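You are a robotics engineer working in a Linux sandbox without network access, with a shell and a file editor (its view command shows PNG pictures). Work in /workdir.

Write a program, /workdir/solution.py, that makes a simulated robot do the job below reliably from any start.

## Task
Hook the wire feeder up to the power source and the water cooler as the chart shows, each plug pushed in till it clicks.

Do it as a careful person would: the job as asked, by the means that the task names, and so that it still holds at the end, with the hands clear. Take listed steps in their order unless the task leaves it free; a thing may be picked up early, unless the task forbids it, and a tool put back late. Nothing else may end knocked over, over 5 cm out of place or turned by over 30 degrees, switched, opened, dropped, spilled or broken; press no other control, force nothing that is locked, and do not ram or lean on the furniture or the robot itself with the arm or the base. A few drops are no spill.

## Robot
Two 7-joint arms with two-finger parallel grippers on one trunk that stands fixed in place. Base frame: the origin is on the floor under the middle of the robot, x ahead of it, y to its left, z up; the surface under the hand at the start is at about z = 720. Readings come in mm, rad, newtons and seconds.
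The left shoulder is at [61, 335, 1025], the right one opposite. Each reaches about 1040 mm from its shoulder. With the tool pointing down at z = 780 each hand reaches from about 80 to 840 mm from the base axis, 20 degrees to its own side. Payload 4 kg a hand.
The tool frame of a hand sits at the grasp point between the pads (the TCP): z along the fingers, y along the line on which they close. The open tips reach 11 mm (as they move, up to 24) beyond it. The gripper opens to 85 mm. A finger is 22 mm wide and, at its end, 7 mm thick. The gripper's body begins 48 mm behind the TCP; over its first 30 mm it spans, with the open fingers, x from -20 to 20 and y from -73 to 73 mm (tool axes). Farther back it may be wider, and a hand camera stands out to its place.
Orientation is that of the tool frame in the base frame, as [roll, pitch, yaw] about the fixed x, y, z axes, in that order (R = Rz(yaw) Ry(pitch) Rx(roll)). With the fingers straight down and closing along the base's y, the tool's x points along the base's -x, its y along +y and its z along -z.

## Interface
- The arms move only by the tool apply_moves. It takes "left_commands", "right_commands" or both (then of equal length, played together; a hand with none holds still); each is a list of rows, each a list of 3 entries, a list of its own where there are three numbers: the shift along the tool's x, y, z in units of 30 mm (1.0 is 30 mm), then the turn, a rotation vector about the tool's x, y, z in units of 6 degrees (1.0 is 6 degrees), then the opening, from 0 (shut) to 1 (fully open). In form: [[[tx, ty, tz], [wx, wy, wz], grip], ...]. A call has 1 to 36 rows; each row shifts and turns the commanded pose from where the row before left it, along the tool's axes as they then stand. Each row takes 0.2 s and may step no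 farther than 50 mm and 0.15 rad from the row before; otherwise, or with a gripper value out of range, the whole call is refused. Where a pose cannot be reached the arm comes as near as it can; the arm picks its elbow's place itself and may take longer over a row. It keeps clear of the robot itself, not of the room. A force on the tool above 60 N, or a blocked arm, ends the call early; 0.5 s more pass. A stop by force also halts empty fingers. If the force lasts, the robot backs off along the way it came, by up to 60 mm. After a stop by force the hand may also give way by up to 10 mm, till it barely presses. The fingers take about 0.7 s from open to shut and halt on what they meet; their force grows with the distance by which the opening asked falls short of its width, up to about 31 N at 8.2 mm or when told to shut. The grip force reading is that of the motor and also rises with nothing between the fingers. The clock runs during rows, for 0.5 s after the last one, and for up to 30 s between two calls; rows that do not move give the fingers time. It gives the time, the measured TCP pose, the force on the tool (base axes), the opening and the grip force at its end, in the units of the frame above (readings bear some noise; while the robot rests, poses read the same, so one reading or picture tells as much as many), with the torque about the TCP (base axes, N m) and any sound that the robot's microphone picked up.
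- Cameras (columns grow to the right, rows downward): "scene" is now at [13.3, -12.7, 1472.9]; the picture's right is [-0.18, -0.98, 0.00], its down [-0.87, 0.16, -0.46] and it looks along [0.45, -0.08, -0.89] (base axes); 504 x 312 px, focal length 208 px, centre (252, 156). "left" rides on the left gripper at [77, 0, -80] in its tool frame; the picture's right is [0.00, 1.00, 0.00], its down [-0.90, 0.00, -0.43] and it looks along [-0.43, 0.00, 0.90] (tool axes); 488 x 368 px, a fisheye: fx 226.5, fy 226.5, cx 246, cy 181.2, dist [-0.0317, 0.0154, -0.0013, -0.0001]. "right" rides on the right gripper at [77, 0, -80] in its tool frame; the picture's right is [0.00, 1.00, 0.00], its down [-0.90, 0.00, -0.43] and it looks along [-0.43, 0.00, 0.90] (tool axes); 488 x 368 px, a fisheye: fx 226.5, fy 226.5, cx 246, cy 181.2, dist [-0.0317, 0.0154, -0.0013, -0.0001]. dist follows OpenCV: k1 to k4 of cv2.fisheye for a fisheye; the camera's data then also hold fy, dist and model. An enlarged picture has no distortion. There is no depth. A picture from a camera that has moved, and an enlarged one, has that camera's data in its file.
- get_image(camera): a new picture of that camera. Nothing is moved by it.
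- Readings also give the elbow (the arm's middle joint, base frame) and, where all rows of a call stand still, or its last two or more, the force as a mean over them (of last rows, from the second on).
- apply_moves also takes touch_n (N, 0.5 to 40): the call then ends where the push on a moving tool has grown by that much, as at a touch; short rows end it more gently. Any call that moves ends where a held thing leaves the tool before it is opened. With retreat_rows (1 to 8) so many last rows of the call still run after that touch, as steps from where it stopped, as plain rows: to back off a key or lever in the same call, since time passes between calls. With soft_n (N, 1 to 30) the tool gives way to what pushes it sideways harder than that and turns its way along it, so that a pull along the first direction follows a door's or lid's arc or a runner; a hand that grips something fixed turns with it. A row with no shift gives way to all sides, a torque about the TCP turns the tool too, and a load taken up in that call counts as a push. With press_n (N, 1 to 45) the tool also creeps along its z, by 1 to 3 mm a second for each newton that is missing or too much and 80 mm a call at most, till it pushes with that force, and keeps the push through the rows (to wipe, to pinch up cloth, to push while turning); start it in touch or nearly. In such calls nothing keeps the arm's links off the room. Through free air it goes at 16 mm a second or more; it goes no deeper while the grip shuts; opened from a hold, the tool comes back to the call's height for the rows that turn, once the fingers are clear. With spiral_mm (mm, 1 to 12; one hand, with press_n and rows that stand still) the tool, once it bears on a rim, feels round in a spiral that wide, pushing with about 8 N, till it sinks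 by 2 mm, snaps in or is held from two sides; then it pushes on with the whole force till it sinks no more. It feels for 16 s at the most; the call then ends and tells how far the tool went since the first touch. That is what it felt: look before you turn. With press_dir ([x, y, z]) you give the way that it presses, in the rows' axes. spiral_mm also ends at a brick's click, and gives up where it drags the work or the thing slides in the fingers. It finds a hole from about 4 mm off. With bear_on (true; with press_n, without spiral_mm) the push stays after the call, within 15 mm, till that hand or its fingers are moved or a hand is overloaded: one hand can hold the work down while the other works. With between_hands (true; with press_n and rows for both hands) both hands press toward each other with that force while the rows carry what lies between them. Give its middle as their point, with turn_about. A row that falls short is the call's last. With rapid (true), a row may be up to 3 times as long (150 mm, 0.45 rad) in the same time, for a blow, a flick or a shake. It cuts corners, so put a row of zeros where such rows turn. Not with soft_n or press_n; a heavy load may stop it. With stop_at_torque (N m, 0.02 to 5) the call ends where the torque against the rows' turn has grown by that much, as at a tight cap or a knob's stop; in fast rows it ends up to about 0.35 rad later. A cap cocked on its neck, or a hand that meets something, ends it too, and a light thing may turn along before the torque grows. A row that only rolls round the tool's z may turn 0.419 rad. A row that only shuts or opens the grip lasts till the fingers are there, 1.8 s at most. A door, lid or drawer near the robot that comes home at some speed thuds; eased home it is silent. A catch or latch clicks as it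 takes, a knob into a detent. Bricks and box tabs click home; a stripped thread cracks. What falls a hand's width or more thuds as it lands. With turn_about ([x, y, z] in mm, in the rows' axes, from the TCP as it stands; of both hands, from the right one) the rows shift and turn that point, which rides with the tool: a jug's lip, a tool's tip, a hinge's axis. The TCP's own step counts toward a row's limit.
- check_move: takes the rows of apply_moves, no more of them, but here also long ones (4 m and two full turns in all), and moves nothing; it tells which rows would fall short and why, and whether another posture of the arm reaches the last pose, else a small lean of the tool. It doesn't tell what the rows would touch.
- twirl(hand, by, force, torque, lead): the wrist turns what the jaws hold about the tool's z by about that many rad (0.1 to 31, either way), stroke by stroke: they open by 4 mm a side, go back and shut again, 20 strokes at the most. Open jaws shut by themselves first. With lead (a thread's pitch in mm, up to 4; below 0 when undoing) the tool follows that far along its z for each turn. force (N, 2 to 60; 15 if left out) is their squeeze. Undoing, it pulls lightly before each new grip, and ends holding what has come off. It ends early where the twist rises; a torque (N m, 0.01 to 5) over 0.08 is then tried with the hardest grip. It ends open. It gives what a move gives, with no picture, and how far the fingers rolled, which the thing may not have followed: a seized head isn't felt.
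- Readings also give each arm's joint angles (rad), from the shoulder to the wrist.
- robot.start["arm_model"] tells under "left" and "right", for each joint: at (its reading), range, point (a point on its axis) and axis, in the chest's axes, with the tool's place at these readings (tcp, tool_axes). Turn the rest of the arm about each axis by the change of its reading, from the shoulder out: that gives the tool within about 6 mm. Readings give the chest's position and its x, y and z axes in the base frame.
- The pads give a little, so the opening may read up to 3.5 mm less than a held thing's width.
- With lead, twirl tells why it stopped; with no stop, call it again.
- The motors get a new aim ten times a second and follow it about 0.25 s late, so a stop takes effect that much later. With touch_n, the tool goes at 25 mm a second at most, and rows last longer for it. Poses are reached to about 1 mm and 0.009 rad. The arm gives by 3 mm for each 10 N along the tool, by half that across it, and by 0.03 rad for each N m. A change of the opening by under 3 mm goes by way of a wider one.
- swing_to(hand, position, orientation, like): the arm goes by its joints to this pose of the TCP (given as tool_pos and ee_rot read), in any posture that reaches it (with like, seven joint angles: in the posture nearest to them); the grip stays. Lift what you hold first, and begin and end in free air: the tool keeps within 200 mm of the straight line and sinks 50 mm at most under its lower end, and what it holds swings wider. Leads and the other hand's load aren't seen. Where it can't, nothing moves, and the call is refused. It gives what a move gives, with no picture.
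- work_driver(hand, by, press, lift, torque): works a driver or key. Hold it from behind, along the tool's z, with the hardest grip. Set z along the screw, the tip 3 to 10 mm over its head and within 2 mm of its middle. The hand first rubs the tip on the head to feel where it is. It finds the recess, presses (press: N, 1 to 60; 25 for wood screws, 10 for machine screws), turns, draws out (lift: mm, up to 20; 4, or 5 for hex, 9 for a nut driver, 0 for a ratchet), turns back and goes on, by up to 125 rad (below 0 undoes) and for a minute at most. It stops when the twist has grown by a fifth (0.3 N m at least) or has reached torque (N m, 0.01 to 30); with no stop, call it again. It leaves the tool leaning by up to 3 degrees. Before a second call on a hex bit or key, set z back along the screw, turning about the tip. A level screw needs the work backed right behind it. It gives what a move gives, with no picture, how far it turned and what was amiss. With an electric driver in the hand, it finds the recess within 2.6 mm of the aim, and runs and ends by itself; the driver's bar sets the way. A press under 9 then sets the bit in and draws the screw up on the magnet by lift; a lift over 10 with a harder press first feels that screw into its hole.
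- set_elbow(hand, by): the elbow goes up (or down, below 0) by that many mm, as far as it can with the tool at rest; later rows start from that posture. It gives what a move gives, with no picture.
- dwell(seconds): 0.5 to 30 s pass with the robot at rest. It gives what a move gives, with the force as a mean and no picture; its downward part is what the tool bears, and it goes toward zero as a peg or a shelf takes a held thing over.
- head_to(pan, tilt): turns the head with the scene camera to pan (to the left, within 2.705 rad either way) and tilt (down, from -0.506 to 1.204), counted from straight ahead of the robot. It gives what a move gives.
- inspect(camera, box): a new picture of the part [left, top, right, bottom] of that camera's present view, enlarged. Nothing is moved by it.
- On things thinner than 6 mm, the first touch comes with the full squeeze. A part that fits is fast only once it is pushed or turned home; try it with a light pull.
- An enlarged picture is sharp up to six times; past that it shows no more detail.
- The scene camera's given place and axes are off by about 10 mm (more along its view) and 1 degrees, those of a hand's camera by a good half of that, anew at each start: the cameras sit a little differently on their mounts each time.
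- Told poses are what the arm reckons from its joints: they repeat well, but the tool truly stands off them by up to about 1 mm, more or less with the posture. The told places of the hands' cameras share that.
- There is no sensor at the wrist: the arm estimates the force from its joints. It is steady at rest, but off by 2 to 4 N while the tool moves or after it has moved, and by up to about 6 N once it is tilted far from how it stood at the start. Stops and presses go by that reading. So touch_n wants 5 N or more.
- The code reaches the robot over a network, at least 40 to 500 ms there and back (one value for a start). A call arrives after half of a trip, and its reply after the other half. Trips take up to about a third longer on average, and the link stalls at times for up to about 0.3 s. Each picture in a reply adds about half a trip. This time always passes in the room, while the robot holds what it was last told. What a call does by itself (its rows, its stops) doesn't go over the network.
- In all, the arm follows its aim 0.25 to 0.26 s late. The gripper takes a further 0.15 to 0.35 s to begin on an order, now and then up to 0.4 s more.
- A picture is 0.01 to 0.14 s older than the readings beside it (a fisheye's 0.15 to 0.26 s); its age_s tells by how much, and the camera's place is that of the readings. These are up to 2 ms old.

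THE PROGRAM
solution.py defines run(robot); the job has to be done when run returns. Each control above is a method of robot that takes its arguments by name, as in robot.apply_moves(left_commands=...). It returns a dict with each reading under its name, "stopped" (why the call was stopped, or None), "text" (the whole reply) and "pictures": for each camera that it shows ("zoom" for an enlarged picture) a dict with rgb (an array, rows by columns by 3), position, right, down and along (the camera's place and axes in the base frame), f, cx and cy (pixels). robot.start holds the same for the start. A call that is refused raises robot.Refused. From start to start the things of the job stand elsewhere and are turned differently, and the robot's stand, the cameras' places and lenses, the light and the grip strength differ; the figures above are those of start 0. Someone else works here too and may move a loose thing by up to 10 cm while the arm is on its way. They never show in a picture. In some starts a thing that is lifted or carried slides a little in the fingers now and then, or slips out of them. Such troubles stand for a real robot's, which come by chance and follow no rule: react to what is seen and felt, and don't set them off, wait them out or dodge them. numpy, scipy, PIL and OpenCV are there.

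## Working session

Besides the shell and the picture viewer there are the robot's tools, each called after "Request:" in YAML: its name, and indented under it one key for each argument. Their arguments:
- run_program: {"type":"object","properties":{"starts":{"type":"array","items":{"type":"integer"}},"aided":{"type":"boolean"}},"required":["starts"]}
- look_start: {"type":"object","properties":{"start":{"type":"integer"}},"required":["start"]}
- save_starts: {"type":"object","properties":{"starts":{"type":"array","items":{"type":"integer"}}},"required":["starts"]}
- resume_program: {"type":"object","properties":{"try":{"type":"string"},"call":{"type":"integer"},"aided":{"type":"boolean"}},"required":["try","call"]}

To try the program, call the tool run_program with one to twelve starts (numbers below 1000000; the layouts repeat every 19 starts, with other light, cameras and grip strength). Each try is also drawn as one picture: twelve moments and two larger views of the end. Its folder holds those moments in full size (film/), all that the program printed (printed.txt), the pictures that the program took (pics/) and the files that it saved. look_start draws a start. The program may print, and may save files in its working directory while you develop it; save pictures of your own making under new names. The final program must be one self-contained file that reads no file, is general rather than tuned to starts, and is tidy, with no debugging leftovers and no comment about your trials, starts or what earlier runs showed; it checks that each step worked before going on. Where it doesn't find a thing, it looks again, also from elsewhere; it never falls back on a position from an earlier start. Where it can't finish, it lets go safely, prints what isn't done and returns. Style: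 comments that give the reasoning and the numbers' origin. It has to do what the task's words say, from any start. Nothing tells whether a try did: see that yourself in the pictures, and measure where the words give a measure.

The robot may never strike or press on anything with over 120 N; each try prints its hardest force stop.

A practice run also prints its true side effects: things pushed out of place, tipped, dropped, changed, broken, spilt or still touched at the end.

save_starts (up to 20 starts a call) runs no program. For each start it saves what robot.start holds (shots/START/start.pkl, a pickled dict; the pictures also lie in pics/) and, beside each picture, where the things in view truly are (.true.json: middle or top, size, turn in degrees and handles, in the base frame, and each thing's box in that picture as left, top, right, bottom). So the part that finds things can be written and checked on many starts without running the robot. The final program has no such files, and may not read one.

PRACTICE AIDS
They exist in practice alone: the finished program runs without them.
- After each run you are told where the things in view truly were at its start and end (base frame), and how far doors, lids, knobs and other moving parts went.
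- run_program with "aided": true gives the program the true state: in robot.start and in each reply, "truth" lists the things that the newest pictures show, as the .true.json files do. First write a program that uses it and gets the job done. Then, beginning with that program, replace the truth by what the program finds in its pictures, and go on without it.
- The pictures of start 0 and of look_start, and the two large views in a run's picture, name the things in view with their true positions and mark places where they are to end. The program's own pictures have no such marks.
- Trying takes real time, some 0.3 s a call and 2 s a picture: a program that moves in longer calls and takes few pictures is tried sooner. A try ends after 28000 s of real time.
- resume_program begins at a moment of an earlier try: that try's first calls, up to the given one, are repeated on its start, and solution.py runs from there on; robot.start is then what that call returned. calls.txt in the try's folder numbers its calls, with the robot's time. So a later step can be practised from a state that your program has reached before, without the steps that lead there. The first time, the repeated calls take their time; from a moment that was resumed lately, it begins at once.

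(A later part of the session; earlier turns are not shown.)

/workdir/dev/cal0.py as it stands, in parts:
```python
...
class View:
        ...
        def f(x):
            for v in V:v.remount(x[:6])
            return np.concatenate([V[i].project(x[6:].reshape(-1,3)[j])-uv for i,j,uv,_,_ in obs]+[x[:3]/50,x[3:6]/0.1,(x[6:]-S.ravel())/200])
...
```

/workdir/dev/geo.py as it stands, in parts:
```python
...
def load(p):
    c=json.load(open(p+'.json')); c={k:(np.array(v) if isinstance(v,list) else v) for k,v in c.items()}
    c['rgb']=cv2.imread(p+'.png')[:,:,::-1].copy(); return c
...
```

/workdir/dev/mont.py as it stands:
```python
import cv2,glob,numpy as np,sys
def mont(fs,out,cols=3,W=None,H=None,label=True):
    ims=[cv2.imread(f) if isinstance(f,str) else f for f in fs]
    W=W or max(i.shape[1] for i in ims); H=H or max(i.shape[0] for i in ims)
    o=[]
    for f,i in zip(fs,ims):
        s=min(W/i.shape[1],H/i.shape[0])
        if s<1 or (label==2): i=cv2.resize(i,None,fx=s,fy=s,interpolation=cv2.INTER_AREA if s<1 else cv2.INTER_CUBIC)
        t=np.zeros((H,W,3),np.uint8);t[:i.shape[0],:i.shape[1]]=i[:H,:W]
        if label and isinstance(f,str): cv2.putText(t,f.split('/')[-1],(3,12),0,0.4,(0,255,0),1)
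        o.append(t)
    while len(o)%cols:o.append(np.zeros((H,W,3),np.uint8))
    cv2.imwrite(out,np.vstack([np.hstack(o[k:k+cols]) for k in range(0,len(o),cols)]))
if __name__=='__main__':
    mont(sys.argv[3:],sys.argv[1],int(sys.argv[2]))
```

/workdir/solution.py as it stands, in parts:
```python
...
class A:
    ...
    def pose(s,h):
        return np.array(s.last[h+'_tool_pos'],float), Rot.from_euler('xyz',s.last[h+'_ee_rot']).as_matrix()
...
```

```bash
cd /workdir; cat runs/006_start16/log.txt | sed 's/\.0,/,/g;s/\.0\]/]/g' | cut -c1-330; python3 dev/mont.py v/a.png 5 $(ls runs/006_start16/pics/*.png | grep -v 000_ | grep -v scene)
```

```text
grip 7.6 [384.4, -97.3, 745.2] [-3.138, -0.002, -2.934] F [1, -2.3, 0.7] w 18.4 None  ([386, -97, 729], -78, 90)
pre 11.8 [501.4, -78.7, 785.7] [3.136, 0, -3.135] F [0.8, -0.2, -0.1] w 18.4 None  ([503, -79, 770], -89, 90)
at (0, 1.5) 14.0 [521.5, -78.6, 787] [-3.138, -0.002, 3.141] F [-0.1, -1.2, -0.9] w 18.4 None  ([523, -79, 771], -90, 90)
   push 16.2 [533, -79.3, 786] [-3.138, -0.007, 3.14] F [-3, -2.6, -1.4] w 18.4 None  ([534, -80, 770], -90, 90)
at (0, -1.5) 17.5 [524.4, -78.4, 785.9] [3.138, 0.006, 3.14] F [2.3, -2.9, 0.2] w 18.4 None  ([526, -79, 770], -90, 91)
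   push 19.8 [536.2, -79.4, 785.8] [3.138, 0.002, 3.138] F [-2.3, -2.8, 3] w 18.4 None  ([538, -80, 770], -90, 90)
at (1.5, 0) 21.0 [524, -76, 786.6] [-3.14, 0.009, -3.138] F [0.9, -1.9, 0.9] w 18.4 None  ([526, -76, 771], -90, 91)
   push 23.4 [528, -76.6, 785.7] [-3.138, 0.002, 3.138] F [0.8, -2.5, 0.7] w 18.4 stopped in row 7 (left hand): the force on the tool changed by as much as was asked; the commanded pose now lies on the row's line, as far along as the tool got stopped in row 7 (left hand): the force on the tool changed by as much as was asked; th
at (0, 3) 24.5 [522.2, -78.3, 789.3] [-3.14, 0.003, -3.135] F [2, -1.9, 0.8] w 18.4 None  ([523, -79, 773], -90, 90)
   push 27.1 [528, -78.5, 789.7] [3.14, -0.002, -3.14] F [0.5, -1.5, -1.3] w 18.4 stopped in row 7 (left hand): the force on the tool changed by as much as was asked; the commanded pose now lies on the row's line, as far along as the tool got stopped in row 7 (left hand): the force on the tool changed by as much as was asked; th
at (-3, 0) 28.2 [522.4, -81.9, 786.1] [-3.141, 0.01, -3.138] F [1.4, -1, -0.4] w 18.4 None  ([524, -82, 770], -90, 91)
   push 31.0 [529.3, -80.8, 785.4] [3.133, -0.002, -3.135] F [-0.1, 0.5, -0.1] w 18.4 stopped in row 7 (left hand): the force on the tool changed by as much as was asked; the commanded pose now lies on the row's line, as far along as the tool got stopped in row 7 (left hand): the force on the tool changed by as much as was asked
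at (0, -3) 32.0 [521.9, -80.5, 783.7] [-3.134, 0.005, 3.14] F [0.7, -2.3, -0.1] w 18.4 None  ([523, -81, 768], -90, 90)
   push 34.3 [528.3, -80.9, 782.4] [-3.138, -0.007, 3.138] F [-8.3, 0.6, 2.6] w 18.4 None  ([530, -81, 766], -90, 90)
at (4.5, 0) 35.6 [528, -74, 786.2] [-3.134, 0.007, -3.138] F [-1.5, -4.5, -1.2] w 18.4 None  ([530, -74, 770], -90, 91)
   push 37.5 [528.2, -73.5, 786.7] [-3.14, 0.012, 3.14] F [0, -1.3, 0.6] w 18.4 stopped in row 5 (left hand): the force on the tool changed by as much as was asked; the commanded pose now lies on the row's line, as far along as the tool got stopped in row 5 (left hand): the force on the tool changed by as much as was asked; the 
at spiral 38.5 [523.7, -75.6, 787.8] [-3.14, 0.004, 3.14] F [2, -1.2, -2] w 18.4 None  ([525, -76, 772], -90, 90)
   push 40.5 [528.2, -76.1, 788] [-3.14, 0.004, 3.14] F [0.5, -1.3, 0.2] w 18.4 stopped in row 6 (left hand): the force on the tool changed by as much as was asked; the commanded pose now lies on the row's line, as far along as the tool got stopped in row 6 (left hand): the force on the tool changed by as much as was asked; the 
   spiral 45.3 [543.5, -79.2, 786.5] [-3.133, -0.031, 3.136] F [0.6, -1.9, 0.8] w 18.4 stopped in row 10 (left hand): it sank and bears again, or is held from two sides; the commanded pose is now the measured one the left tool went since the first touch: [15.3, -3.1, -1.6] heard: snap stopped in row 10 (left hand): it sank and b
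   rest 47.1 [543.5, -79.2, 786.5] [-3.133, -0.031, 3.136] F [1.2, -1.5, 0] w 18.4 None  ([544, -80, 771], -90, 89)
   push 50.2 [546.2, -79.5, 784.8] [3.138, -0.07, 3.133] F [1.6, -2.9, -1.1] w 18.4 stopped in row 11 (left hand): the force on the tool changed by as much as was asked; the commanded pose now lies on the row's line, as far along as the tool got stopped in row 11 (left hand): the force on the tool changed by as much as was asked
   rest 51.5 [546.2, -79.5, 784.8] [3.138, -0.07, 3.133] F [2.9, -3.2, -0.8] w 18.4 None  ([544, -80, 770], -90, 91)
   pull 53.4 [546, -79.4, 784.7] [3.14, -0.063, 3.135] F [10.1, -3.9, -4.6] w 18.4 None  ([544, -80, 770], -90, 91)
   pull 54.9 [544.1, -79.2, 784.5] [3.14, -0.063, 3.135] F [10.9, -3.8, -4.1] w 18.4 None  ([542, -80, 769], -90, 91)
   rest 56.1 [543.6, -79.2, 784.5] [3.14, -0.063, 3.133] F [10.6, -2.9, -4.2] w 18.4 None  ([542, -80, 769], -90, 91)
open 58.2 [543.6, -79.2, 784.5] [3.14, -0.063, 3.133] F [1.5, -2.5, -1] w 42.1 None  ([542, -80, 769], -90, 91)
grip 66.6 [428, -26.8, 747.2] [3.142, 0, 2.862] F [2.2, -1.9, -0.9] w 22.1 None  ([428, -27, 731], -106, 90)
pre 70.4 [501.6, -8.3, 785.7] [-3.14, -0.005, -3.14] F [1.3, 0.5, -1.1] w 22.1 None  ([502, -9, 770], -90, 90)
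at (0, 1.5) 72.2 [521, -8.9, 787.4] [-3.14, 0.003, 3.142] F [1.7, -1.7, -1.8] w 22.1 None  ([521, -9, 771], -90, 90)
   push 74.4 [533.4, -9.4, 785.8] [3.142, -0.002, 3.142] F [-1.4, -2.4, -3.2] w 22.1 None  ([534, -10, 770], -90, 90)
at (0, -1.5) 75.7 [523.6, -8.4, 787.2] [-3.14, 0.007, -3.141] F [2.9, -1.4, -1.7] w 22.1 None  ([524, -9, 771], -90, 90)
   push 78.0 [534.5, -9.1, 785.9] [-3.14, 0, 3.14] F [-4.2, -1.3, -0.7] w 22.1 None  ([535, -10, 770], -90, 90)
at (1.5, 0) 79.2 [524.9, -7.1, 787.1] [-3.14, 0.007, -3.142] F [1.4, -1.9, -0.9] w 22.1 None  ([526, -8, 771], -90, 90)
   push 81.5 [536.5, -9.1, 785.9] [-3.138, 0, 3.138] F [-0.9, -4.4, -1.6] w 22.1 None  ([537, -10, 770], -90, 90)
at (0, 3) 82.8 [523.9, -6.2, 790] [3.136, 0.002, -3.137] F [1.9, -3.3, -1.9] w 22.1 None  ([524, -7, 774], -90, 90)
   push 85.2 [529.1, -7.6, 789] [3.133, -0.002, -3.138] F [1.5, -0.9, -2.2] w 22.1 stopped in row 7 (left hand): the force on the tool changed by as much as was asked; the commanded pose now lies on the row's line, as far along as the tool got stopped in row 7 (left hand): the force on the tool changed by as much as was asked; t
at (-3, 0) 86.3 [522, -11.2, 787.2] [3.142, 0.009, -3.138] F [1.4, -2.1, -1] w 22.1 None  ([523, -11, 771], -90, 91)
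   push 89.0 [529.3, -12.1, 786.8] [3.14, 0.003, 3.141] F [1.1, -1.7, -1.4] w 22.1 stopped in row 7 (left hand): the force on the tool changed by as much as was asked; the commanded pose now lies on the row's line, as far along as the tool got stopped in row 7 (left hand): the force on the tool changed by as much as was asked; t
at (0, -3) 90.0 [521.3, -7.9, 783] [3.14, 0.007, -3.141] F [2.5, -1.8, 0.1] w 22.1 None  ([522, -8, 767], -90, 90)
   push 92.7 [529.2, -8.5, 782.4] [3.138, -0.005, 3.14] F [-0.3, -2.5, -0.3] w 22.1 stopped in row 7 (left hand): the force on the tool changed by as much as was asked; the commanded pose now lies on the row's line, as far along as the tool got stopped in row 7 (left hand): the force on the tool changed by as much as was asked; 
at (4.5, 0) 93.8 [521.9, -3.4, 786.6] [-3.131, 0.009, -3.133] F [1, -2.7, -0.3] w 22.1 None  ([522, -4, 771], -90, 91)
   push 96.0 [529.2, -4.2, 786.3] [-3.135, 0, -3.138] F [-8.7, -0.3, 0.1] w 22.1 None  ([530, -5, 770], -90, 90)
at spiral 97.1 [528.9, -5.5, 787.6] [-3.138, 0.009, 3.138] F [-1.6, -2.1, -2.8] w 22.1 None  ([529, -6, 772], -90, 91)
   push 98.7 [529, -5.8, 788] [3.142, 0.002, 3.14] F [1.2, -3.6, -0.3] w 22.1 stopped in row 3 (left hand): the force on the tool changed by as much as was asked; the commanded pose now lies on the row's line, as far along as the tool got stopped in row 3 (left hand): the force on the tool changed by as much as was asked; the co
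   spiral 105.9 [544.5, -9.2, 786.1] [3.138, -0.024, 3.136] F [-0.7, -1.1, -0.8] w 22.1 stopped in row 10 (left hand): it sank and bears again, or is held from two sides; the commanded pose is now the measured one the left tool went since the first touch: [15.4, -3.4, -1.8] heard: snap stopped in row 10 (left hand): it sank and 
   rest 107.8 [544.5, -9.2, 786.1] [3.138, -0.024, 3.136] F [-0.2, -1.1, -1] w 22.1 None  ([544, -10, 770], -90, 89)
   push 110.8 [546, -9.6, 785.2] [3.127, -0.061, 3.133] F [-0.1, -2.2, -1] w 22.3 stopped in row 11 (left hand): the force on the tool changed by as much as was asked; the commanded pose now lies on the row's line, as far along as the tool got stopped in row 11 (left hand): the force on the tool changed by as much as was asked; 
   rest 112.0 [546, -9.6, 785.2] [3.127, -0.061, 3.133] F [0.5, -1.8, -1.2] w 22.3 None  ([544, -10, 770], -90, 90)
   pull 113.9 [545.7, -9.5, 785] [3.129, -0.054, 3.135] F [9.8, -3.9, -4.7] w 22.3 None  ([544, -10, 770], -90, 91)
   pull 115.3 [543.8, -9.7, 784.8] [3.129, -0.053, 3.133] F [11.6, -3.7, -3.5] w 22.1 None  ([542, -10, 770], -90, 91)
   rest 116.6 [543.8, -9.7, 784.8] [3.129, -0.053, 3.133] F [11.8, -3.7, -3.6] w 22.1 None  ([542, -10, 770], -90, 91)
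open 118.5 [543.8, -9.6, 784.8] [3.129, -0.053, 3.133] F [2.1, -1.9, 0.4] w 43.2 None  ([542, -10, 769], -90, 91)
```

```bash
cd /workdir; cat > /tmp/c.py <<'E'
import sys;sys.path.insert(0,'dev');sys.argv=sys.argv[:1]
from cal0 import *
import json
np.set_printoptions(linewidth=200,precision=2,suppress=True)
for i in range(19):
    d=pickle.load(open(f'shots/{i}/start.pkl','rb'))
    s=f"{i} {d['left_tool_pos']} {d['right_tool_pos']} {d['left_ee_rot'][2]:.1f}"
    for cam in ['left','right']:
        v=View(d['pictures'][cam]); T=json.load(open(f'shots/{i}/pics/000_{cam}.true.json'))['things']
        im=v.rgb; tab=np.median(im[40:150,180:320].reshape(-1,3),0)
        s+=f' |{cam[0]} f{v.f[0]:.0f} {tab.astype(int)}'
        for col in ['black','yellow'] if cam=='left' else ['red','blue']:
            c=[t for t in T if t['name'].startswith(col) and 'plug' in t['name']]
            if not c: continue
            t=min(c,key=lambda t:abs(t['box'][0]-244)); b=t['box']; px=im[b[1]:b[3],b[0]:b[2]].reshape(-1,3)/tab
            if not len(px):continue
            k={'black':-px.sum(1),'yellow':px[:,1]-px[:,2],'red':px[:,0]-px[:,1],'blue':px[:,2]-px[:,0]}[col]
            s+=f' {np.median(px[k>=np.percentile(k,85)],0)}'
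    print(s)
E
python3 /tmp/c.py; python3 dev/mont.py v/a.png 4 shots/{3,7,8,14}/pics/000_{left,right}.png shots/{15,12}/pics/000_{left,right}.png
```

```text
0 [448.9, 97.8, 1029.7] [462.0, -286.9, 1062.2] -3.1 |l f226 [175 142 100] [0.25 0.24 0.24] [1.23 1.16 0.44] |r f226 [197 156 116] [1.14 0.47 0.52] [0.41 0.69 1.48]
1 [441.7, 315.0, 1085.8] [515.7, -171.4, 1043.1] 3.1 |l f226 [137 110  73] [0.24 0.23 0.22] [1.51 1.42 0.4 ] |r f226 [190 157 113] [1.11 0.42 0.47] [0.35 0.64 1.47]
2 [454.8, 69.9, 1101.3] [495.2, -392.6, 1046.9] -3.1 |l f226 [154 129  92] [0.25 0.26 0.29] [1.31 1.22 0.43] |r f226 [185 160 120] [1.1  0.42 0.47] [0.45 0.7  1.5 ]
3 [474.3, 265.5, 1073.3] [436.4, -142.5, 1051.2] -3.1 |l f226 [197 165 116] [0.27 0.28 0.3 ] [1.29 1.29 0.51] |r f226 [152 129 104] [1.66 0.6  0.58] [0.59 0.95 1.83]
4 [400.1, 226.3, 1110.0] [445.1, -116.4, 1047.8] -3.1 |l f226 [92 79 63] [0.43 0.41 0.35] [2.47 2.3  0.78] |r f226 [193 166 127] [1.19 0.41 0.45] [0.44 0.76 1.69]
5 [495.5, 223.5, 1016.8] [516.9, -167.1, 1039.6] -3.1 |l f226 [232 189 138] [0.28 0.28 0.28] [1.09 1.08 0.38] |r f226 [215 177 128] [1.09 0.42 0.47] [0.32 0.58 1.27]
6 [424.2, 177.8, 1087.7] [492.1, -230.4, 1010.3] -3.1 |l f226 [176 145  98] [0.27 0.27 0.31] [1.36 1.27 0.4 ] |r f226 [192 155 109] [1.1  0.37 0.39] [0.34 0.63 1.5 ]
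7 [431.7, 157.5, 1093.7] [510.8, -185.0, 1044.3] -3.1 |l f226 [80 71 59] [0.35 0.31 0.25] [2.61 2.34 0.54] |r f226 [131 111  87] [1.33 0.5  0.57] [0.35 0.68 1.59]
8 [480.4, 253.1, 1038.8] [434.4, -150.5, 1062.6] -3.1 |l f226 [160 137 100] [0.26 0.26 0.27] [1.48 1.42 0.53] |r f226 [152 133 115] [1.68 0.63 0.57] [0.62 1.01 1.9 ]
9 [514.7, 174.5, 1006.9] [423.4, -178.9, 1103.3] -3.1 |l f226 [183 148 101] [0.27 0.26 0.27] [1.37 1.27 0.35] |r f226 [167 137  96] [1.13 0.41 0.44] [0.37 0.65 1.5 ]
10 [430.3, 161.9, 1063.4] [474.6, -266.3, 1014.4] 3.1 |l f226 [158 139 107] [0.27 0.28 0.33] [1.37 1.27 0.46] |r f226 [160 133 101] [1.12 0.39 0.43] [0.41 0.71 1.58]
11 [454.1, 71.8, 1043.8] [426.0, -337.6, 1073.3] -3.1 |l f226 [149 127  94] [0.26 0.25 0.28] [1.31 1.21 0.4 ] |r f226 [164 145 114] [1.04 0.39 0.44] [0.32 0.58 1.33]
12 [453.9, 299.3, 1099.8] [440.6, -131.2, 1051.0] -3.1 |l f226 [93 82 64] [0.42 0.4  0.38] [2.42 2.29 0.84] |r f226 [128 116  95] [1.73 0.56 0.52] [0.56 0.98 1.98]
13 [446.7, 106.6, 1088.0] [456.1, -295.5, 1100.6] 3.1 |l f226 [164 137  95] [0.27 0.27 0.27] [1.31 1.22 0.38] |r f226 [188 153 113] [1.12 0.43 0.45] [0.34 0.62 1.42]
14 [488.9, 236.4, 1060.3] [447.5, -107.1, 1066.0] 3.1 |l f226 [165 135  93] [0.27 0.26 0.28] [1.38 1.33 0.54] |r f226 [162 133  98] [1.17 0.42 0.46] [0.35 0.64 1.47]
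15 [423.9, 178.7, 1095.8] [436.1, -146.2, 1070.2] 3.1 |l f226 [139 114  77] [0.27 0.27 0.31] [1.35 1.24 0.31] |r f226 [150 119  85] [1.21 0.49 0.55] [0.33 0.61 1.45]
16 [437.1, 144.2, 1079.0] [472.6, -268.7, 1025.0] 3.1 |l f226 [144 114  75] [0.29 0.3  0.33] [1.51 1.46 0.39] |r f226 [172 147 107] [1.18 0.39 0.43] [0.37 0.67 1.56]
17 [430.7, 161.0, 1101.7] [494.6, -225.8, 1014.9] -3.1 |l f226 [132 121  90] [0.24 0.25 0.24] [1.52 1.42 0.52] |r f226 [149 129  95] [1.11 0.39 0.42] [0.38 0.67 1.54]
18 [457.1, 294.3, 1090.9] [441.9, -125.3, 1059.6] -3.1 |l f226 [178 145  99] [0.25 0.25 0.26] [1.39 1.29 0.45] |r f226 [186 148 104] [1.1  0.4  0.44] [0.44 0.72 1.61]
```

View /workdir/v/a.png

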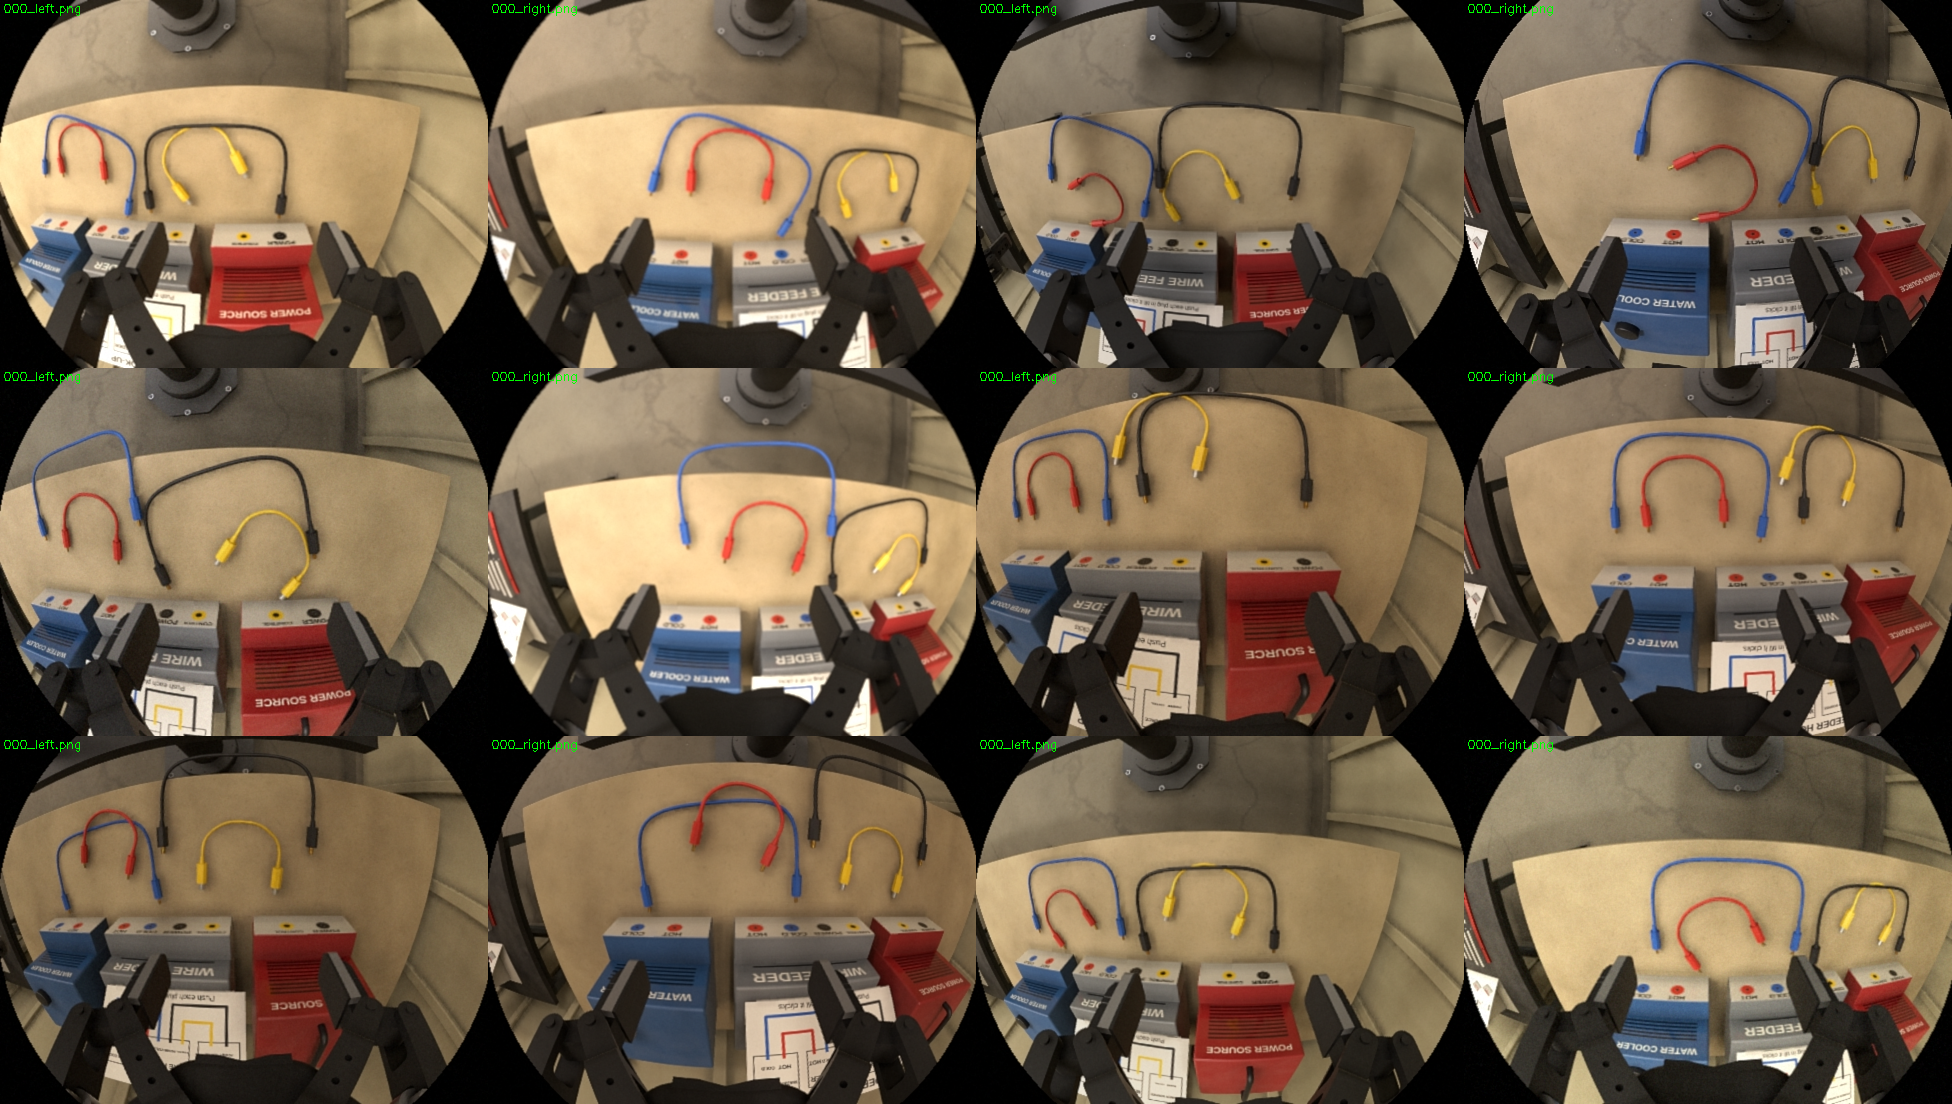

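```bash
cd /workdir; mkdir -p src; cat > src/10_head.py <<'E'
"""Hook the wire feeder up to the power source and the water cooler.

The chart joins like with like (POWER black, CONTROL yellow, COLD blue, HOT red), and every socket
is ringed in the colour of its lead.  The program

1. finds the eight rings with the head camera, then measures them with each hand's camera, which
   also tells how that camera really sits on its mount;
2. takes one plug at a time: looks for the loose plugs afresh (a lead moves whenever one of its ends
   is carried), grips the best placed one, measures how it sits in the fingers, and pushes it into
   its socket till it clicks;
3. looks at all the sockets once more, mends what is amiss, and draws the hands back.

Lengths are in mm, angles in rad, forces in N; places are in the base frame unless said otherwise.
"""
from collections import namedtuple

import cv2
import numpy as np
from scipy.optimize import least_squares
from scipy.spatial.transform import Rotation

# ---------------------------------------------------------------------------------------------
# The equipment.  Its sizes were measured by triangulation in enlarged hand-camera pictures.
# ---------------------------------------------------------------------------------------------
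BENCH_Z = 720.0          # nominal bench height, from the robot's description
SOCKET_UP = 50.0         # socket centres above the bench
LEDGE_UP = 80.0          # top of the ledge that carries the socket panel
LEDGE_DEPTH = 60.0       # from the panel back to the machine's tall front
RING_RADIUS = 14.3

# For each machine: its middle's offset to the left of the feeder's (a guide for the search only),
# and its sockets with their offsets to the left of its own middle.
MACHINES = {
    'power source': (300.0, {'black': 40.0, 'yellow': -40.0}),
    'wire feeder': (0.0, {'yellow': 105.0, 'black': 35.0, 'blue': -35.0, 'red': -105.0}),
    'water cooler': (-300.0, {'red': 40.0, 'blue': -40.0}),
}

# The chart: each lead with the machines that it joins (left one first), the hand on that side, and
# its plug's width across flats and pin radius.
Lead = namedtuple('Lead', 'machines hand width pin_radius')
LEADS = {
    'yellow': Lead(('power source', 'wire feeder'), 'left', 20.0, 5.5),
    'black': Lead(('power source', 'wire feeder'), 'left', 22.0, 4.5),
    'red': Lead(('wire feeder', 'water cooler'), 'right', 18.0, 3.0),
    'blue': Lead(('wire feeder', 'water cooler'), 'right', 18.0, 3.0),
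}

# A plug is an eight-sided body with a pin in front and a conical boot behind.
HALF_BODY = 21.0
PIN_LENGTH = 16.0
BOOT_LENGTH = 13.0

UP = np.array([0.0, 0.0, 1.0])
FINGERS_DOWN = np.diag([-1.0, 1.0, -1.0])     # the hand's camera is then on the robot's side


def unit(v):
    return v / np.linalg.norm(v, axis=-1, keepdims=True)


def turned(yaw, rise=0.0, roll=0.0):
    """The frame whose x heads by yaw, climbs by rise, and is rolled about itself by roll."""
    return Rotation.from_euler('ZYX', [yaw, -rise, roll]).as_matrix()


def tool_frame(yaw=0.0, rise=0.0, roll=0.0):
    """Fingers down, turned as a whole; with rise > 0 they point ahead and the wrist leans back."""
    return turned(yaw, rise, roll) @ FINGERS_DOWN


def tool_angles(frame):
    """Inverse of tool_frame.  The yaw's cut lies at -130 degrees, beyond the wrist's clockwise stop."""
    yaw, pitch, roll = Rotation.from_matrix(frame @ FINGERS_DOWN).as_euler('ZYX')
    return np.array([(yaw + 2.27) % (2 * np.pi) - 2.27, -pitch, roll])


class Machine:
    """A socket panel: its middle at socket height, and the heading of its inward normal."""

    def __init__(self, name, middle, yaw=0.0):
        self.name, self.middle, self.yaw = name, np.array(middle, float), yaw
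        self.offsets = MACHINES[name][1]

    @property
    def frame(self):
        return turned(self.yaw)

    def socket(self, colour):
        return self.middle + self.frame[:, 1] * self.offsets[colour]


E
cat > src/20_view.py <<'E'
# ---------------------------------------------------------------------------------------------
# Pictures
# ---------------------------------------------------------------------------------------------
class View:
    """A picture with its camera.  mount (shift, rotation vector; camera axes) corrects the told pose."""

    def __init__(self, picture, mount=None):
        self.rgb = np.asarray(picture['rgb'], np.float32)
        self.size = np.array(self.rgb.shape[1::-1])
        self.told_pos = np.array(picture['position'], float)
        u, _, vt = np.linalg.svd(np.array([picture['right'], picture['down'], picture['along']], float).T)
        self.told_axes = u @ vt
        self.focal = np.array([picture['f'], picture.get('fy', picture['f'])])
        self.centre = np.array([picture['cx'], picture['cy']])
        self.fisheye = np.array(picture['dist']) if picture.get('model') == 'fisheye' else None
        self.remount(np.zeros(6) if mount is None else mount)

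    def remount(self, mount):
        self.pos = self.told_pos + self.told_axes @ mount[:3]
        self.axes = self.told_axes @ Rotation.from_rotvec(mount[3:]).as_matrix()

    def project(self, points):
        q = (np.asarray(points) - self.pos) @ self.axes
        if self.fisheye is None:
            return q[..., :2] / np.maximum(q[..., 2:], 1e-3) * self.focal + self.centre
        radial = np.maximum(np.linalg.norm(q[..., :2], axis=-1, keepdims=True), 1e-9)
        angle = np.arctan2(radial, q[..., 2:])
        bent = angle * np.polyval([*self.fisheye[::-1], 1.0], angle ** 2)
        return q[..., :2] / radial * bent * self.focal + self.centre

    def shows(self, pixels, margin=2):
        inside = np.all((pixels > margin) & (pixels < self.size - margin), axis=-1)
        if self.fisheye is not None:         # the image circle ends about 1.05 rad off the axis
            inside &= np.linalg.norm((pixels - self.centre) / self.focal, axis=-1) < 1.0
        return inside

    def sample(self, pixels, image=None):
        """Interpolated values of the picture, or of a map of its size; pixel centres are at +0.5."""
        image = self.rgb if image is None else image
        grid = np.clip(pixels - 0.5, -10, 2000).astype(np.float32)
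        values = cv2.remap(image, grid.reshape(-1, grid.shape[-2], 2), None, cv2.INTER_LINEAR)
        return values.reshape(grid.shape[:-1] + image.shape[2:])

    def box_round(self, points):
        """The box for inspect that holds these points."""
        pixels = self.project(points).reshape(-1, 2)
        low = np.clip(pixels.min(0), 0, self.size - 30)
        high = np.clip(pixels.max(0), low + 30, self.size)
        return [int(v) for v in (*low, *high)]


def level_grid(xs, ys, z):
    return np.stack(np.broadcast_arrays(xs[:, None], ys[None, :], z), axis=-1).astype(float)


def corners(middle, half):
    return np.asarray(middle) + np.array(np.meshgrid(*[[-h, h] for h in half])).reshape(3, -1).T


E
cat > src/30_rings.py <<'E'
# ---------------------------------------------------------------------------------------------
# Finding the sockets
# ---------------------------------------------------------------------------------------------
# A ring's red, green and blue as parts of those of the white panel round it.
RING_TINT = {'black': (0.27, 0.27, 0.27), 'yellow': (0.98, 0.82, 0.30),
             'blue': (0.38, 0.55, 0.92), 'red': (1.00, 0.38, 0.33)}


def find_machine(view, name, near, reach):
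    """Search round near (+- reach in x and y) for the machine's row of rings; None if it isn't seen.

    The picture is laid onto the level plane at socket height.  Seen from about 45 degrees above, a
    ring stays nearly round there, so each place is scored by its colour against its surround.
    """
    step, rim = 2.0, 140.0
    xs = near[0] + np.arange(-reach[0] - 30, reach[0] + 30.1, step)
    ys = near[1] + np.arange(-reach[1] - rim, reach[1] + rim + 0.1, step)
    flat = view.sample(view.project(level_grid(xs, ys, near[2])))
    dx, dy = np.mgrid[-12:13, -12:13] * step
    radius = np.hypot(dx, dy)

    def mean_over(mask):
        return cv2.filter2D(flat, -1, (mask / mask.sum()).astype(np.float32)) + 1.0

    ring = mean_over((radius > 5) & (radius < 11))
    band = (radius > 18) & (radius < 23)
    sides = [mean_over(band & (dy > 2 * abs(dx))), mean_over(band & (-dy > 2 * abs(dx))),
             mean_over(band & (-dx > abs(dy)))]          # the label stands on the fourth side
    total = np.zeros(flat.shape[:2], np.float32)
    offsets = MACHINES[name][1]
    for colour, offset in offsets.items():
        misfit = np.max([np.sum((ring / side - RING_TINT[colour]) ** 2, -1) for side in sides], axis=0)
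        score = np.exp(-misfit / 0.15).astype(np.float32)
        # Some slack, as a machine may stand askew and the camera's told place is rough.
        score = 0.8 * cv2.dilate(score, np.ones((7, 5), np.uint8)) + 0.2 * score
        total += np.roll(score, -round(offset / step), axis=1) / len(offsets)
    total[:, abs(ys - near[1]) > reach[1]] = 0
    i, j = np.unravel_index(np.argmax(total), total.shape)
    return Machine(name, [xs[i], ys[j], near[2]]) if total[i, j] > 0.55 else None


def measure_ring(view, guess, frame, reach=10):
    """The pixel of the centre of the ring near guess, from its outline; None unless it is seen whole."""
    across = frame[:, 1]
    span = np.arange(-17 - reach, 18 + reach)
    patch = view.project(guess + span[None, :, None] * across + span[:, None, None] * UP)
    if not view.shows(view.project(guess), margin=12):
        return None
    # The panel is bright in all three channels and every ring is dark in at least one.
    template = (np.hypot(*np.mgrid[-17:18, -17:18]) > RING_RADIUS).astype(np.float32)
    match = cv2.matchTemplate(view.sample(patch).min(-1), template, cv2.TM_CCOEFF_NORMED)
    _, likeness, _, (col, row) = cv2.minMaxLoc(match)
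    if likeness < 0.75:
        return None
    centre = guess + (col - reach) * across + (row - reach) * UP
    angles = np.linspace(0, 2 * np.pi, 48, endpoint=False)
    spokes = np.outer(np.cos(angles), across) + np.outer(np.sin(angles), UP)
    radii = RING_RADIUS + np.linspace(-3.5, 3.5, 29)
    basis = np.c_[np.cos(angles), np.sin(angles), np.ones_like(angles)]
    for _ in range(2):
        profile = view.sample(view.project(centre + spokes[:, None] * radii[:, None])).min(-1)
        inner, outer = profile[:, :3].mean(1), profile[:, -3:].mean(1)
        white = np.clip((profile - inner[:, None]) / np.maximum(outer - inner, 1)[:, None], 0, 1)
        edge = radii[-1] - 7.0 * white.mean(1)
        clear = outer - inner > 0.6 * np.median(outer - inner)
        if clear.sum() < 42:
            return None
        circle = np.linalg.lstsq(basis[clear], edge[clear], rcond=None)[0]
        centre = centre + circle[0] * across + circle[1] * UP
    return view.project(centre) if np.std((basis @ circle - edge)[clear]) < 0.4 else None


def adjust(views, machines, mount):
    """Fit the camera's mount and the machines' poses to the rings seen in all the views.

    Returns the mount and the sightings that fit, as (view, machine, colour); the machines and the
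    views are updated in place.
    """
    def apply(x):
        for view in views:
            view.remount(x[:6])
        for k, machine in enumerate(machines):
            machine.middle, machine.yaw = np.array([x[7 + 3 * k], x[8 + 3 * k], x[6]]), x[9 + 3 * k]

    start = np.r_[mount, machines[0].middle[2], np.ravel([[*m.middle[:2], m.yaw] for m in machines])]
    apply(start)
    seen = [(view, machine, colour, measure_ring(view, machine.socket(colour), machine.frame))
            for view in views for machine in machines for colour in machine.offsets]
    seen = [s for s in seen if s[3] is not None]
    if not seen:
        return mount, []

    def misfit(x):
        apply(x)
        pixels = [(view.project(machine.socket(colour)) - pixel) / 0.4 for view, machine, colour, pixel in seen]
        # What is known beforehand: a mount is off by about 6 mm (more along the view) and 0.6
        # degrees, the bench is near its told height, and the machines face the robot.
        known = [x[:3] / [6, 6, 10], x[3:6] / 0.012, [(x[6] - BENCH_Z - SOCKET_UP) / 3], x[9::3] / 0.1,
                 (x[7:] - start[7:]) / 100]
        return np.concatenate(pixels + known)

    fit = least_squares(misfit, start, loss='soft_l1', f_scale=2.0, x_scale='jac')
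    errors = np.linalg.norm(misfit(fit.x)[:2 * len(seen)].reshape(-1, 2), axis=1)
    return fit.x[:6], [s[:3] for s, error in zip(seen, errors) if error < 4]


E
cat > src/50_arm.py <<'E'
# ---------------------------------------------------------------------------------------------
# The arms
# ---------------------------------------------------------------------------------------------
class Trouble(Exception):
    """A step didn't work; the text says what was seen or felt."""


class Arm:
    """One arm with its camera.  Rows are steps from the commanded pose, so that is kept as aim."""

    def __init__(self, robot, side):
        self.robot, self.side = robot, side
        self.outward = 1.0 if side == 'left' else -1.0
        self.mount = np.zeros(6)
        self.machines = {}               # as measured by this arm, in whose reckoning they are used
        self.read(robot.start)
        self.aim_pos, self.aim_frame = self.pos, self.frame
        self.grip = min(self.width / 85.0, 1.0)
        self.lens = robot.start['pictures'][side]
        self.lens_tool = self.pos, self.frame

    def read(self, reply):
        if self.side + '_tool_pos' in reply:
            self.pos = np.array(reply[self.side + '_tool_pos'], float)
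            self.frame = Rotation.from_euler('xyz', reply[self.side + '_ee_rot']).as_matrix()
            self.force = np.array(reply[self.side + '_force'], float)
            self.width = reply[self.side + '_gripper_width']
        return reply

    def rows_through(self, poses, step):
        """Rows from the aim through the poses, and the pose after each row."""
        rows, path = [], []
        pos, frame = self.aim_pos, self.aim_frame
        for goal_pos, goal_frame in poses:
            first_pos, first, last = pos, tool_angles(frame), tool_angles(goal_frame)
            # Turns keep pace with shifts and stay under the 0.15 rad that a row may take.
            count = int(np.ceil(max(np.linalg.norm(goal_pos - pos) / step,
                                    np.abs(last - first).sum() / min(0.13, 0.02 + step / 200), 1e-6)))
            for k in np.arange(1, count + 1) / count:
                next_pos = first_pos + k * (goal_pos - first_pos)
                next_frame = tool_frame(*(first + k * (last - first)))
                turn = Rotation.from_matrix(frame.T @ next_frame).as_rotvec()
                rows.append([(frame.T @ (next_pos - pos) / 30).tolist(), (turn / np.radians(6)).tolist(), self.grip])
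                pos, frame = next_pos, next_frame
                path.append((pos, frame))
        return rows, path

    def play(self, rows, **options):
        reply = self.read(self.robot.apply_moves(**{self.side + '_commands': rows}, **options))
        dbg_move(self, reply, options)  #DBG
        return reply

    def move(self, *poses, step=30.0, **options):
        """Go through (place, frame) poses in straight lines, step mm to a row; gives the last reply."""
        rows, path = self.rows_through([(np.asarray(p, float), f) for p, f in poses], step)
        for k in range(0, len(rows), 36):
            reply = self.play(rows[k:k + 36], **options)
            self.aim_pos, self.aim_frame = path[:k + 36][-1]
            if reply['stopped']:
                self.aim_pos, self.aim_frame = self.pos, self.frame
                break
        return reply

    def travel(self, *poses, step=30.0):
        """A move through free air, which has to arrive."""
        for _ in range(2):
            reply = self.move(*poses, step=step)
            miss = np.linalg.norm(self.pos - poses[-1][0])
            twist = Rotation.from_matrix(self.frame.T @ poses[-1][1]).magnitude()
            if reply['stopped'] or miss > 15:
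                self.aim_pos, self.aim_frame = self.pos, self.frame
                raise Trouble(f'the {self.side} hand ended {miss:.0f} mm short: {reply["stopped"]}')
            if miss < 2.0 and twist < 0.02:      # twice what poses are reached to
                return
            self.aim_pos, self.aim_frame, poses = self.pos, self.frame, poses[-1:]

    def set_opening(self, width):
        self.grip = float(np.clip(width / 85.0, 0, 1))
        return self.play([[[0, 0, 0], [0, 0, 0], self.grip]])

    def can_reach(self, *poses):
        rows, _ = self.rows_through([(np.asarray(p, float), f) for p, f in poses], 1000.0)
        return self.robot.check_move(**{self.side + '_commands': rows[:36]})

    def look(self, around=None):
        """A picture from the hand: the whole view, or an enlarged one that holds the given points."""
        if around is None:
            reply = self.robot.get_image(camera=self.side)
        else:
            pos, frame = self.lens_tool
            as_at_start = (np.asarray(around) - self.pos) @ self.frame @ frame.T + pos
            box = View(self.lens, self.mount).box_round(as_at_start)
            reply = self.robot.inspect(camera=self.side, box=box)
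        self.read(reply)
        view = View(reply['pictures'][self.side if around is None else 'zoom'], self.mount)
        view.tool_pos, view.tool_frame, view.opening = self.pos, self.frame, self.width
        dbg_view(self, view, reply)  #DBG
        return view

    def park(self):
        """Up, then back to its own side: out of the head camera's view and of the other arm's way."""
        self.grip = 1.0
        above = np.array([*self.pos[:2], max(self.pos[2], BENCH_Z + 200)])
        self.travel((above, self.aim_frame), ([380, 450 * self.outward, BENCH_Z + 270], tool_frame()), step=40)


E
cat > src/60_survey.py <<'E'
# ---------------------------------------------------------------------------------------------
# The survey
# ---------------------------------------------------------------------------------------------
def spot_machines(robot):
    """Rough poses of the three machines from the head camera (good to about 30 mm)."""
    bench = np.array([640.0, 0.0, BENCH_Z + SOCKET_UP])     # within the arms' reach, ahead of the robot

    def search(whole, name, near, reach):
        box = whole.box_round(corners(near, [reach[0] + 30, reach[1] + 140, 20]))
        reply = robot.inspect(camera='scene', box=box)
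        view = View(reply['pictures']['zoom'])
        dbg_view(None, view, reply)  #DBG
        return find_machine(view, name, near, reach)

    for pan, tilt in [(0.0, 0.9), (0.25, 0.75), (-0.25, 1.05)]:
        reply = robot.head_to(pan=pan, tilt=tilt)
        if 'scene' not in reply.get('pictures', {}):
            reply = robot.get_image(camera='scene')
        whole = View(reply['pictures']['scene'])
        feeder = search(whole, 'wire feeder', bench, (200, 200))
        if feeder is None:
            continue
        found = {name: feeder if name == feeder.name else search(whole, name, feeder.middle + [0, offset, 0], (70, 70))
                 for name, (offset, _) in MACHINES.items()}
        if all(found.values()):
            return found
    raise Trouble("the sockets weren't found")


def survey(arm, rough):
    """Measure the sockets on this arm's side together with the mount of its camera.

    Shifts of the hand alone would leave the camera's offset unknown, so the hand also turns and
    leans between the pictures.
    """
    colours = [c for c, lead in LEADS.items() if lead.hand == arm.side]
    machines = [Machine(name, rough[name].middle) for name in LEADS[colours[0]].machines]
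    outer, feeder = machines if arm.side == 'left' else machines[::-1]
    views = []

    def look_at(machine, back, up, yaw=0.0, rise=0.0):
        pair = np.mean([machine.socket(c) for c in colours], axis=0)
        arm.travel((pair + turned(yaw) @ [-back, 0, up], tool_frame(yaw, rise)), step=40)
        views.append(arm.look())
        return views[-1]

    # First from a distance that is safe in spite of the head camera's error.
    for machine in (outer, feeder):
        for back, up in [(100, 110), (80, 150), (130, 90)]:
            found = find_machine(look_at(machine, back, up), machine.name, machine.middle, (50, 50))
            if found is not None:
                machine.middle = found.middle
                break
    arm.mount, seen = adjust(views, machines, arm.mount)
    if {m.name for _, m, _ in seen} != {m.name for m in machines}:
        raise Trouble(f"the {arm.side} hand's camera didn't find the sockets")
    # The turned views are taken with the fingertips above the ledge, whatever the mount's error.
    stations = [(feeder, 60, 45, 0.0, 0.0), (feeder, 80, 70, 0.6, 0.0), (feeder, 80, 70, -0.45, 0.0),
                (outer, 90, 45, 0.0, 0.3), (outer, 80, 70, 0.6, 0.0), (outer, 70, 90, -0.45, -0.2),
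                (outer, 60, 45, 0.0, 0.0)]
    for station in stations:
        look_at(*station)
        arm.mount, seen = adjust(views, machines, arm.mount)
    for machine in machines:
        if sum(m is machine for _, m, _ in seen) < 6:
            raise Trouble(f"the {machine.name}'s sockets couldn't be measured")
    arm.machines = {m.name: m for m in machines}
    dbg('survey', arm.side, arm.mount, len(seen), [(m.middle, np.degrees(m.yaw)) for m in machines])  #DBG


E
cat > src/05_dbg.py <<'E'
import pickle as _pk, numpy as _np
_np.set_printoptions(precision=2, suppress=True, linewidth=220, legacy='1.25')
_LOG = []
_TRUTH = {}
_N = [0]
def dbg(*a):
    if not _LOG: _LOG.append(open('log.txt', 'w'))
    print(*[round(float(x), 2) if isinstance(x, float) else x for x in a], file=_LOG[0], flush=True)
def dbg_truth(reply):
    t = [x for x in (reply.get('truth') or []) if 'plug' in x['name']]
    if t: _TRUTH['plugs'] = t
def dbg_move(arm, r, options):
    dbg_truth(r)
    note = ' '.join(l for l in r['text'].split('\n') if l.startswith(('heard', 'the ')))
    dbg(f"      mv {r['time']:.0f}s", arm.side[0], arm.pos, _np.degrees(tool_angles(arm.frame)).round(1), 'F', arm.force, 'w', arm.width, options or '', (r['stopped'] or '')[:90], note[:150])
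def dbg_view(arm, view, r):
    import cv2 as c
    dbg_truth(r)
    _N[0] += 1
    view.num = _N[0]
    pic = dict(list(r['pictures'].values())[0])
    pic['png'] = c.imencode('.png', _np.asarray(pic.pop('rgb'))[:, :, ::-1])[1].tobytes()
    d = dict(pic=pic, truth=[x for x in (r.get('truth') or []) if 'plug' in x['name']], num=_N[0])
    if arm: d.update(side=arm.side, mount=arm.mount, pos=arm.pos, frame=arm.frame, width=arm.width, machines={k: (m.middle, m.yaw) for k, m in arm.machines.items()})
    with open('views.pkl', 'ab') as f: _pk.dump(d, f)
    dbg('      view', _N[0])
E
cat > dev/build.py <<'E'
"""build.py [final] [extra files] : joins src/*.py into solution.py (and dev/sol.py for offline use)"""
import glob,sys,re
args=sys.argv[1:]; final='final' in args; extra=[a for a in args if a!='final']
fs=sorted(glob.glob('/workdir/src/[1-9]*.py'))
txt=''.join(open(f).read() for f in fs+extra)
if final:
    txt=''.join(l for l in txt.splitlines(True) if '#DBG' not in l).rstrip()+'\n'
else:
    txt=open('/workdir/src/05_dbg.py').read()+txt
    open('/workdir/dev/sol.py','w').write(txt)
open('/workdir/solution.py','w').write(txt)
compile(txt,'solution.py','exec')
E
cat > dev/collect.py <<'E'
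def run(robot):
    arms={s:Arm(robot,s) for s in ('left','right')}
    for a in arms.values(): a.park()
    rough=spot_machines(robot)
    dbg('rough',[m.middle for m in rough.values()])
    whole=View(robot.get_image(camera='scene')['pictures']['scene'])
    r=robot.inspect(camera='scene',box=whole.box_round(corners(rough['wire feeder'].middle+[165,0,190],[60,160,90]))); dbg_view(None,View(r['pictures']['zoom']),r); dbg('chart')
    plugs=_TRUTH['plugs']
    for a in arms.values():
        survey(a,rough)
        f=a.machines['wire feeder'].middle
        for dy in (270,90):
            a.travel((f+[-110,dy*a.outward,170],tool_frame())); a.look(); dbg('overview')
        for t in plugs:
            c=t['name'].split()[0]
            if LEADS[c].hand!=a.side: continue
            yaw=np.radians(t['yaw']+90); p=np.array(t['centre'],float)
            if yaw<-0.6:
                dbg(a.can_reach((p+[-60,0,120],tool_frame(yaw)))['text']); yaw=-0.6
            q=p+[0,0,95]+turned(yaw)@[10,0,0]; q[0]=min(q[0],f[0]-45)
            a.travel((q,tool_frame(yaw))); a.look(corners(p,[50,50,20])); dbg('close',c,p)
        for yaw in (-0.8,-1.2,-1.6,2.5):
            dbg(yaw,a.can_reach((f+[-150,200*a.outward,100],tool_frame(yaw))))
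        a.park()
E
python3 dev/build.py dev/collect.py
```

```text
(no output)
```

Request:
run_program:
  starts: [7,8]
  aided: true

```text
start 7: the program ran to its end; ended at 103 s after 85 calls; force stops 0; side effects: none; picture: runs/007_start7/film.png
truly, at the start (base frame, mm): black power lead middle [440.0, 181.0, 725.0]; black power lead plug middle [579.0, 325.0, 731.0], turned -93.0 degrees; black power lead plug middle [561.0, 21.0, 731.0], turned -93.0 degrees; yellow control lead middle [541.0, 86.0, 724.0]; yellow control lead plug middle [587.0, 184.0, 730.0], turned -65.0 degrees; yellow control lead plug middle [651.0, 43.0, 730.0], turned -66.0 degrees; blue hose middle [469.0, -130.0, 724.0]; blue hose plug middle [541.0, -310.0, 729.0], turned -106.0 degrees; blue hose plug middle [645.0, -30.0, 729.0], turned -108.0 degrees; red hose middle [613.0, -129.0, 725.0]; red hose plug middle [578.0, -230.0, 729.0], turned -155.0 degrees; red hose plug middle [701.0, -186.0, 729.0], turned -170.0 degrees; hook-up chart middle [888.0, 10.0, 960.0], turned -93.0 degrees
truly, at the end (base frame, mm): black power lead middle [440.0, 181.0, 725.0]; black power lead plug middle [579.0, 325.0, 731.0], turned -93.0 degrees; black power lead plug middle [561.0, 21.0, 731.0], turned -93.0 degrees; yellow control lead middle [541.0, 86.0, 724.0]; yellow control lead plug middle [587.0, 184.0, 730.0], turned -65.0 degrees; yellow control lead plug middle [651.0, 43.0, 730.0], turned -66.0 degrees; blue hose middle [469.0, -130.0, 724.0]; blue hose plug middle [541.0, -310.0, 729.0], turned -106.0 degrees; blue hose plug middle [645.0, -30.0, 729.0], turned -108.0 degrees; red hose middle [613.0, -129.0, 725.0]; red hose plug middle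 [578.0, -230.0, 729.0], turned -155.0 degrees; red hose plug middle [701.0, -186.0, 729.0], turned -170.0 degrees

start 8: the program ran to its end; ended at 105 s after 80 calls; force stops 0; side effects: none; picture: runs/007_start8/film.png
truly, at the start (base frame, mm): black power lead middle [481.0, 207.0, 725.0]; black power lead plug middle [573.0, 381.0, 731.0], turned -76.0 degrees; black power lead plug middle [645.0, 85.0, 731.0], turned -76.0 degrees; yellow control lead middle [560.0, 325.0, 724.0]; yellow control lead plug middle [674.0, 349.0, 730.0], turned -123.0 degrees; yellow control lead plug middle [589.0, 219.0, 730.0], turned -123.0 degrees; blue hose middle [384.0, -108.0, 714.0]; blue hose plug middle [523.0, -249.0, 730.0], turned -85.0 degrees; blue hose plug middle [501.0, 52.0, 730.0], turned -87.0 degrees; red hose middle [491.0, -71.0, 725.0]; red hose plug middle [555.0, -164.0, 729.0], turned -102.0 degrees; red hose plug middle [587.0, -12.0, 729.0], turned -102.0 degrees
truly, at the end (base frame, mm): black power lead middle [481.0, 207.0, 725.0]; black power lead plug middle [573.0, 381.0, 731.0], turned -76.0 degrees; black power lead plug middle [645.0, 85.0, 731.0], turned -76.0 degrees; yellow control lead middle [560.0, 325.0, 724.0]; yellow control lead plug middle [674.0, 349.0, 730.0], turned -123.0 degrees; yellow control lead plug middle [589.0, 219.0, 730.0], turned -123.0 degrees; blue hose middle [384.0, -108.0, 714.0]; blue hose plug middle [523.0, -249.0, 730.0], turned -85.0 degrees; blue hose plug middle [501.0, 52.0, 730.0], turned -87.0 degrees; red hose middle [491.0, -71.0, 725.0]; red hose plug middle [555.0, -164.0, 729.0], turned -102.0 degrees; red hose plug middle [587.0, -12.0, 729.0],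 turned -102.0 degrees
```

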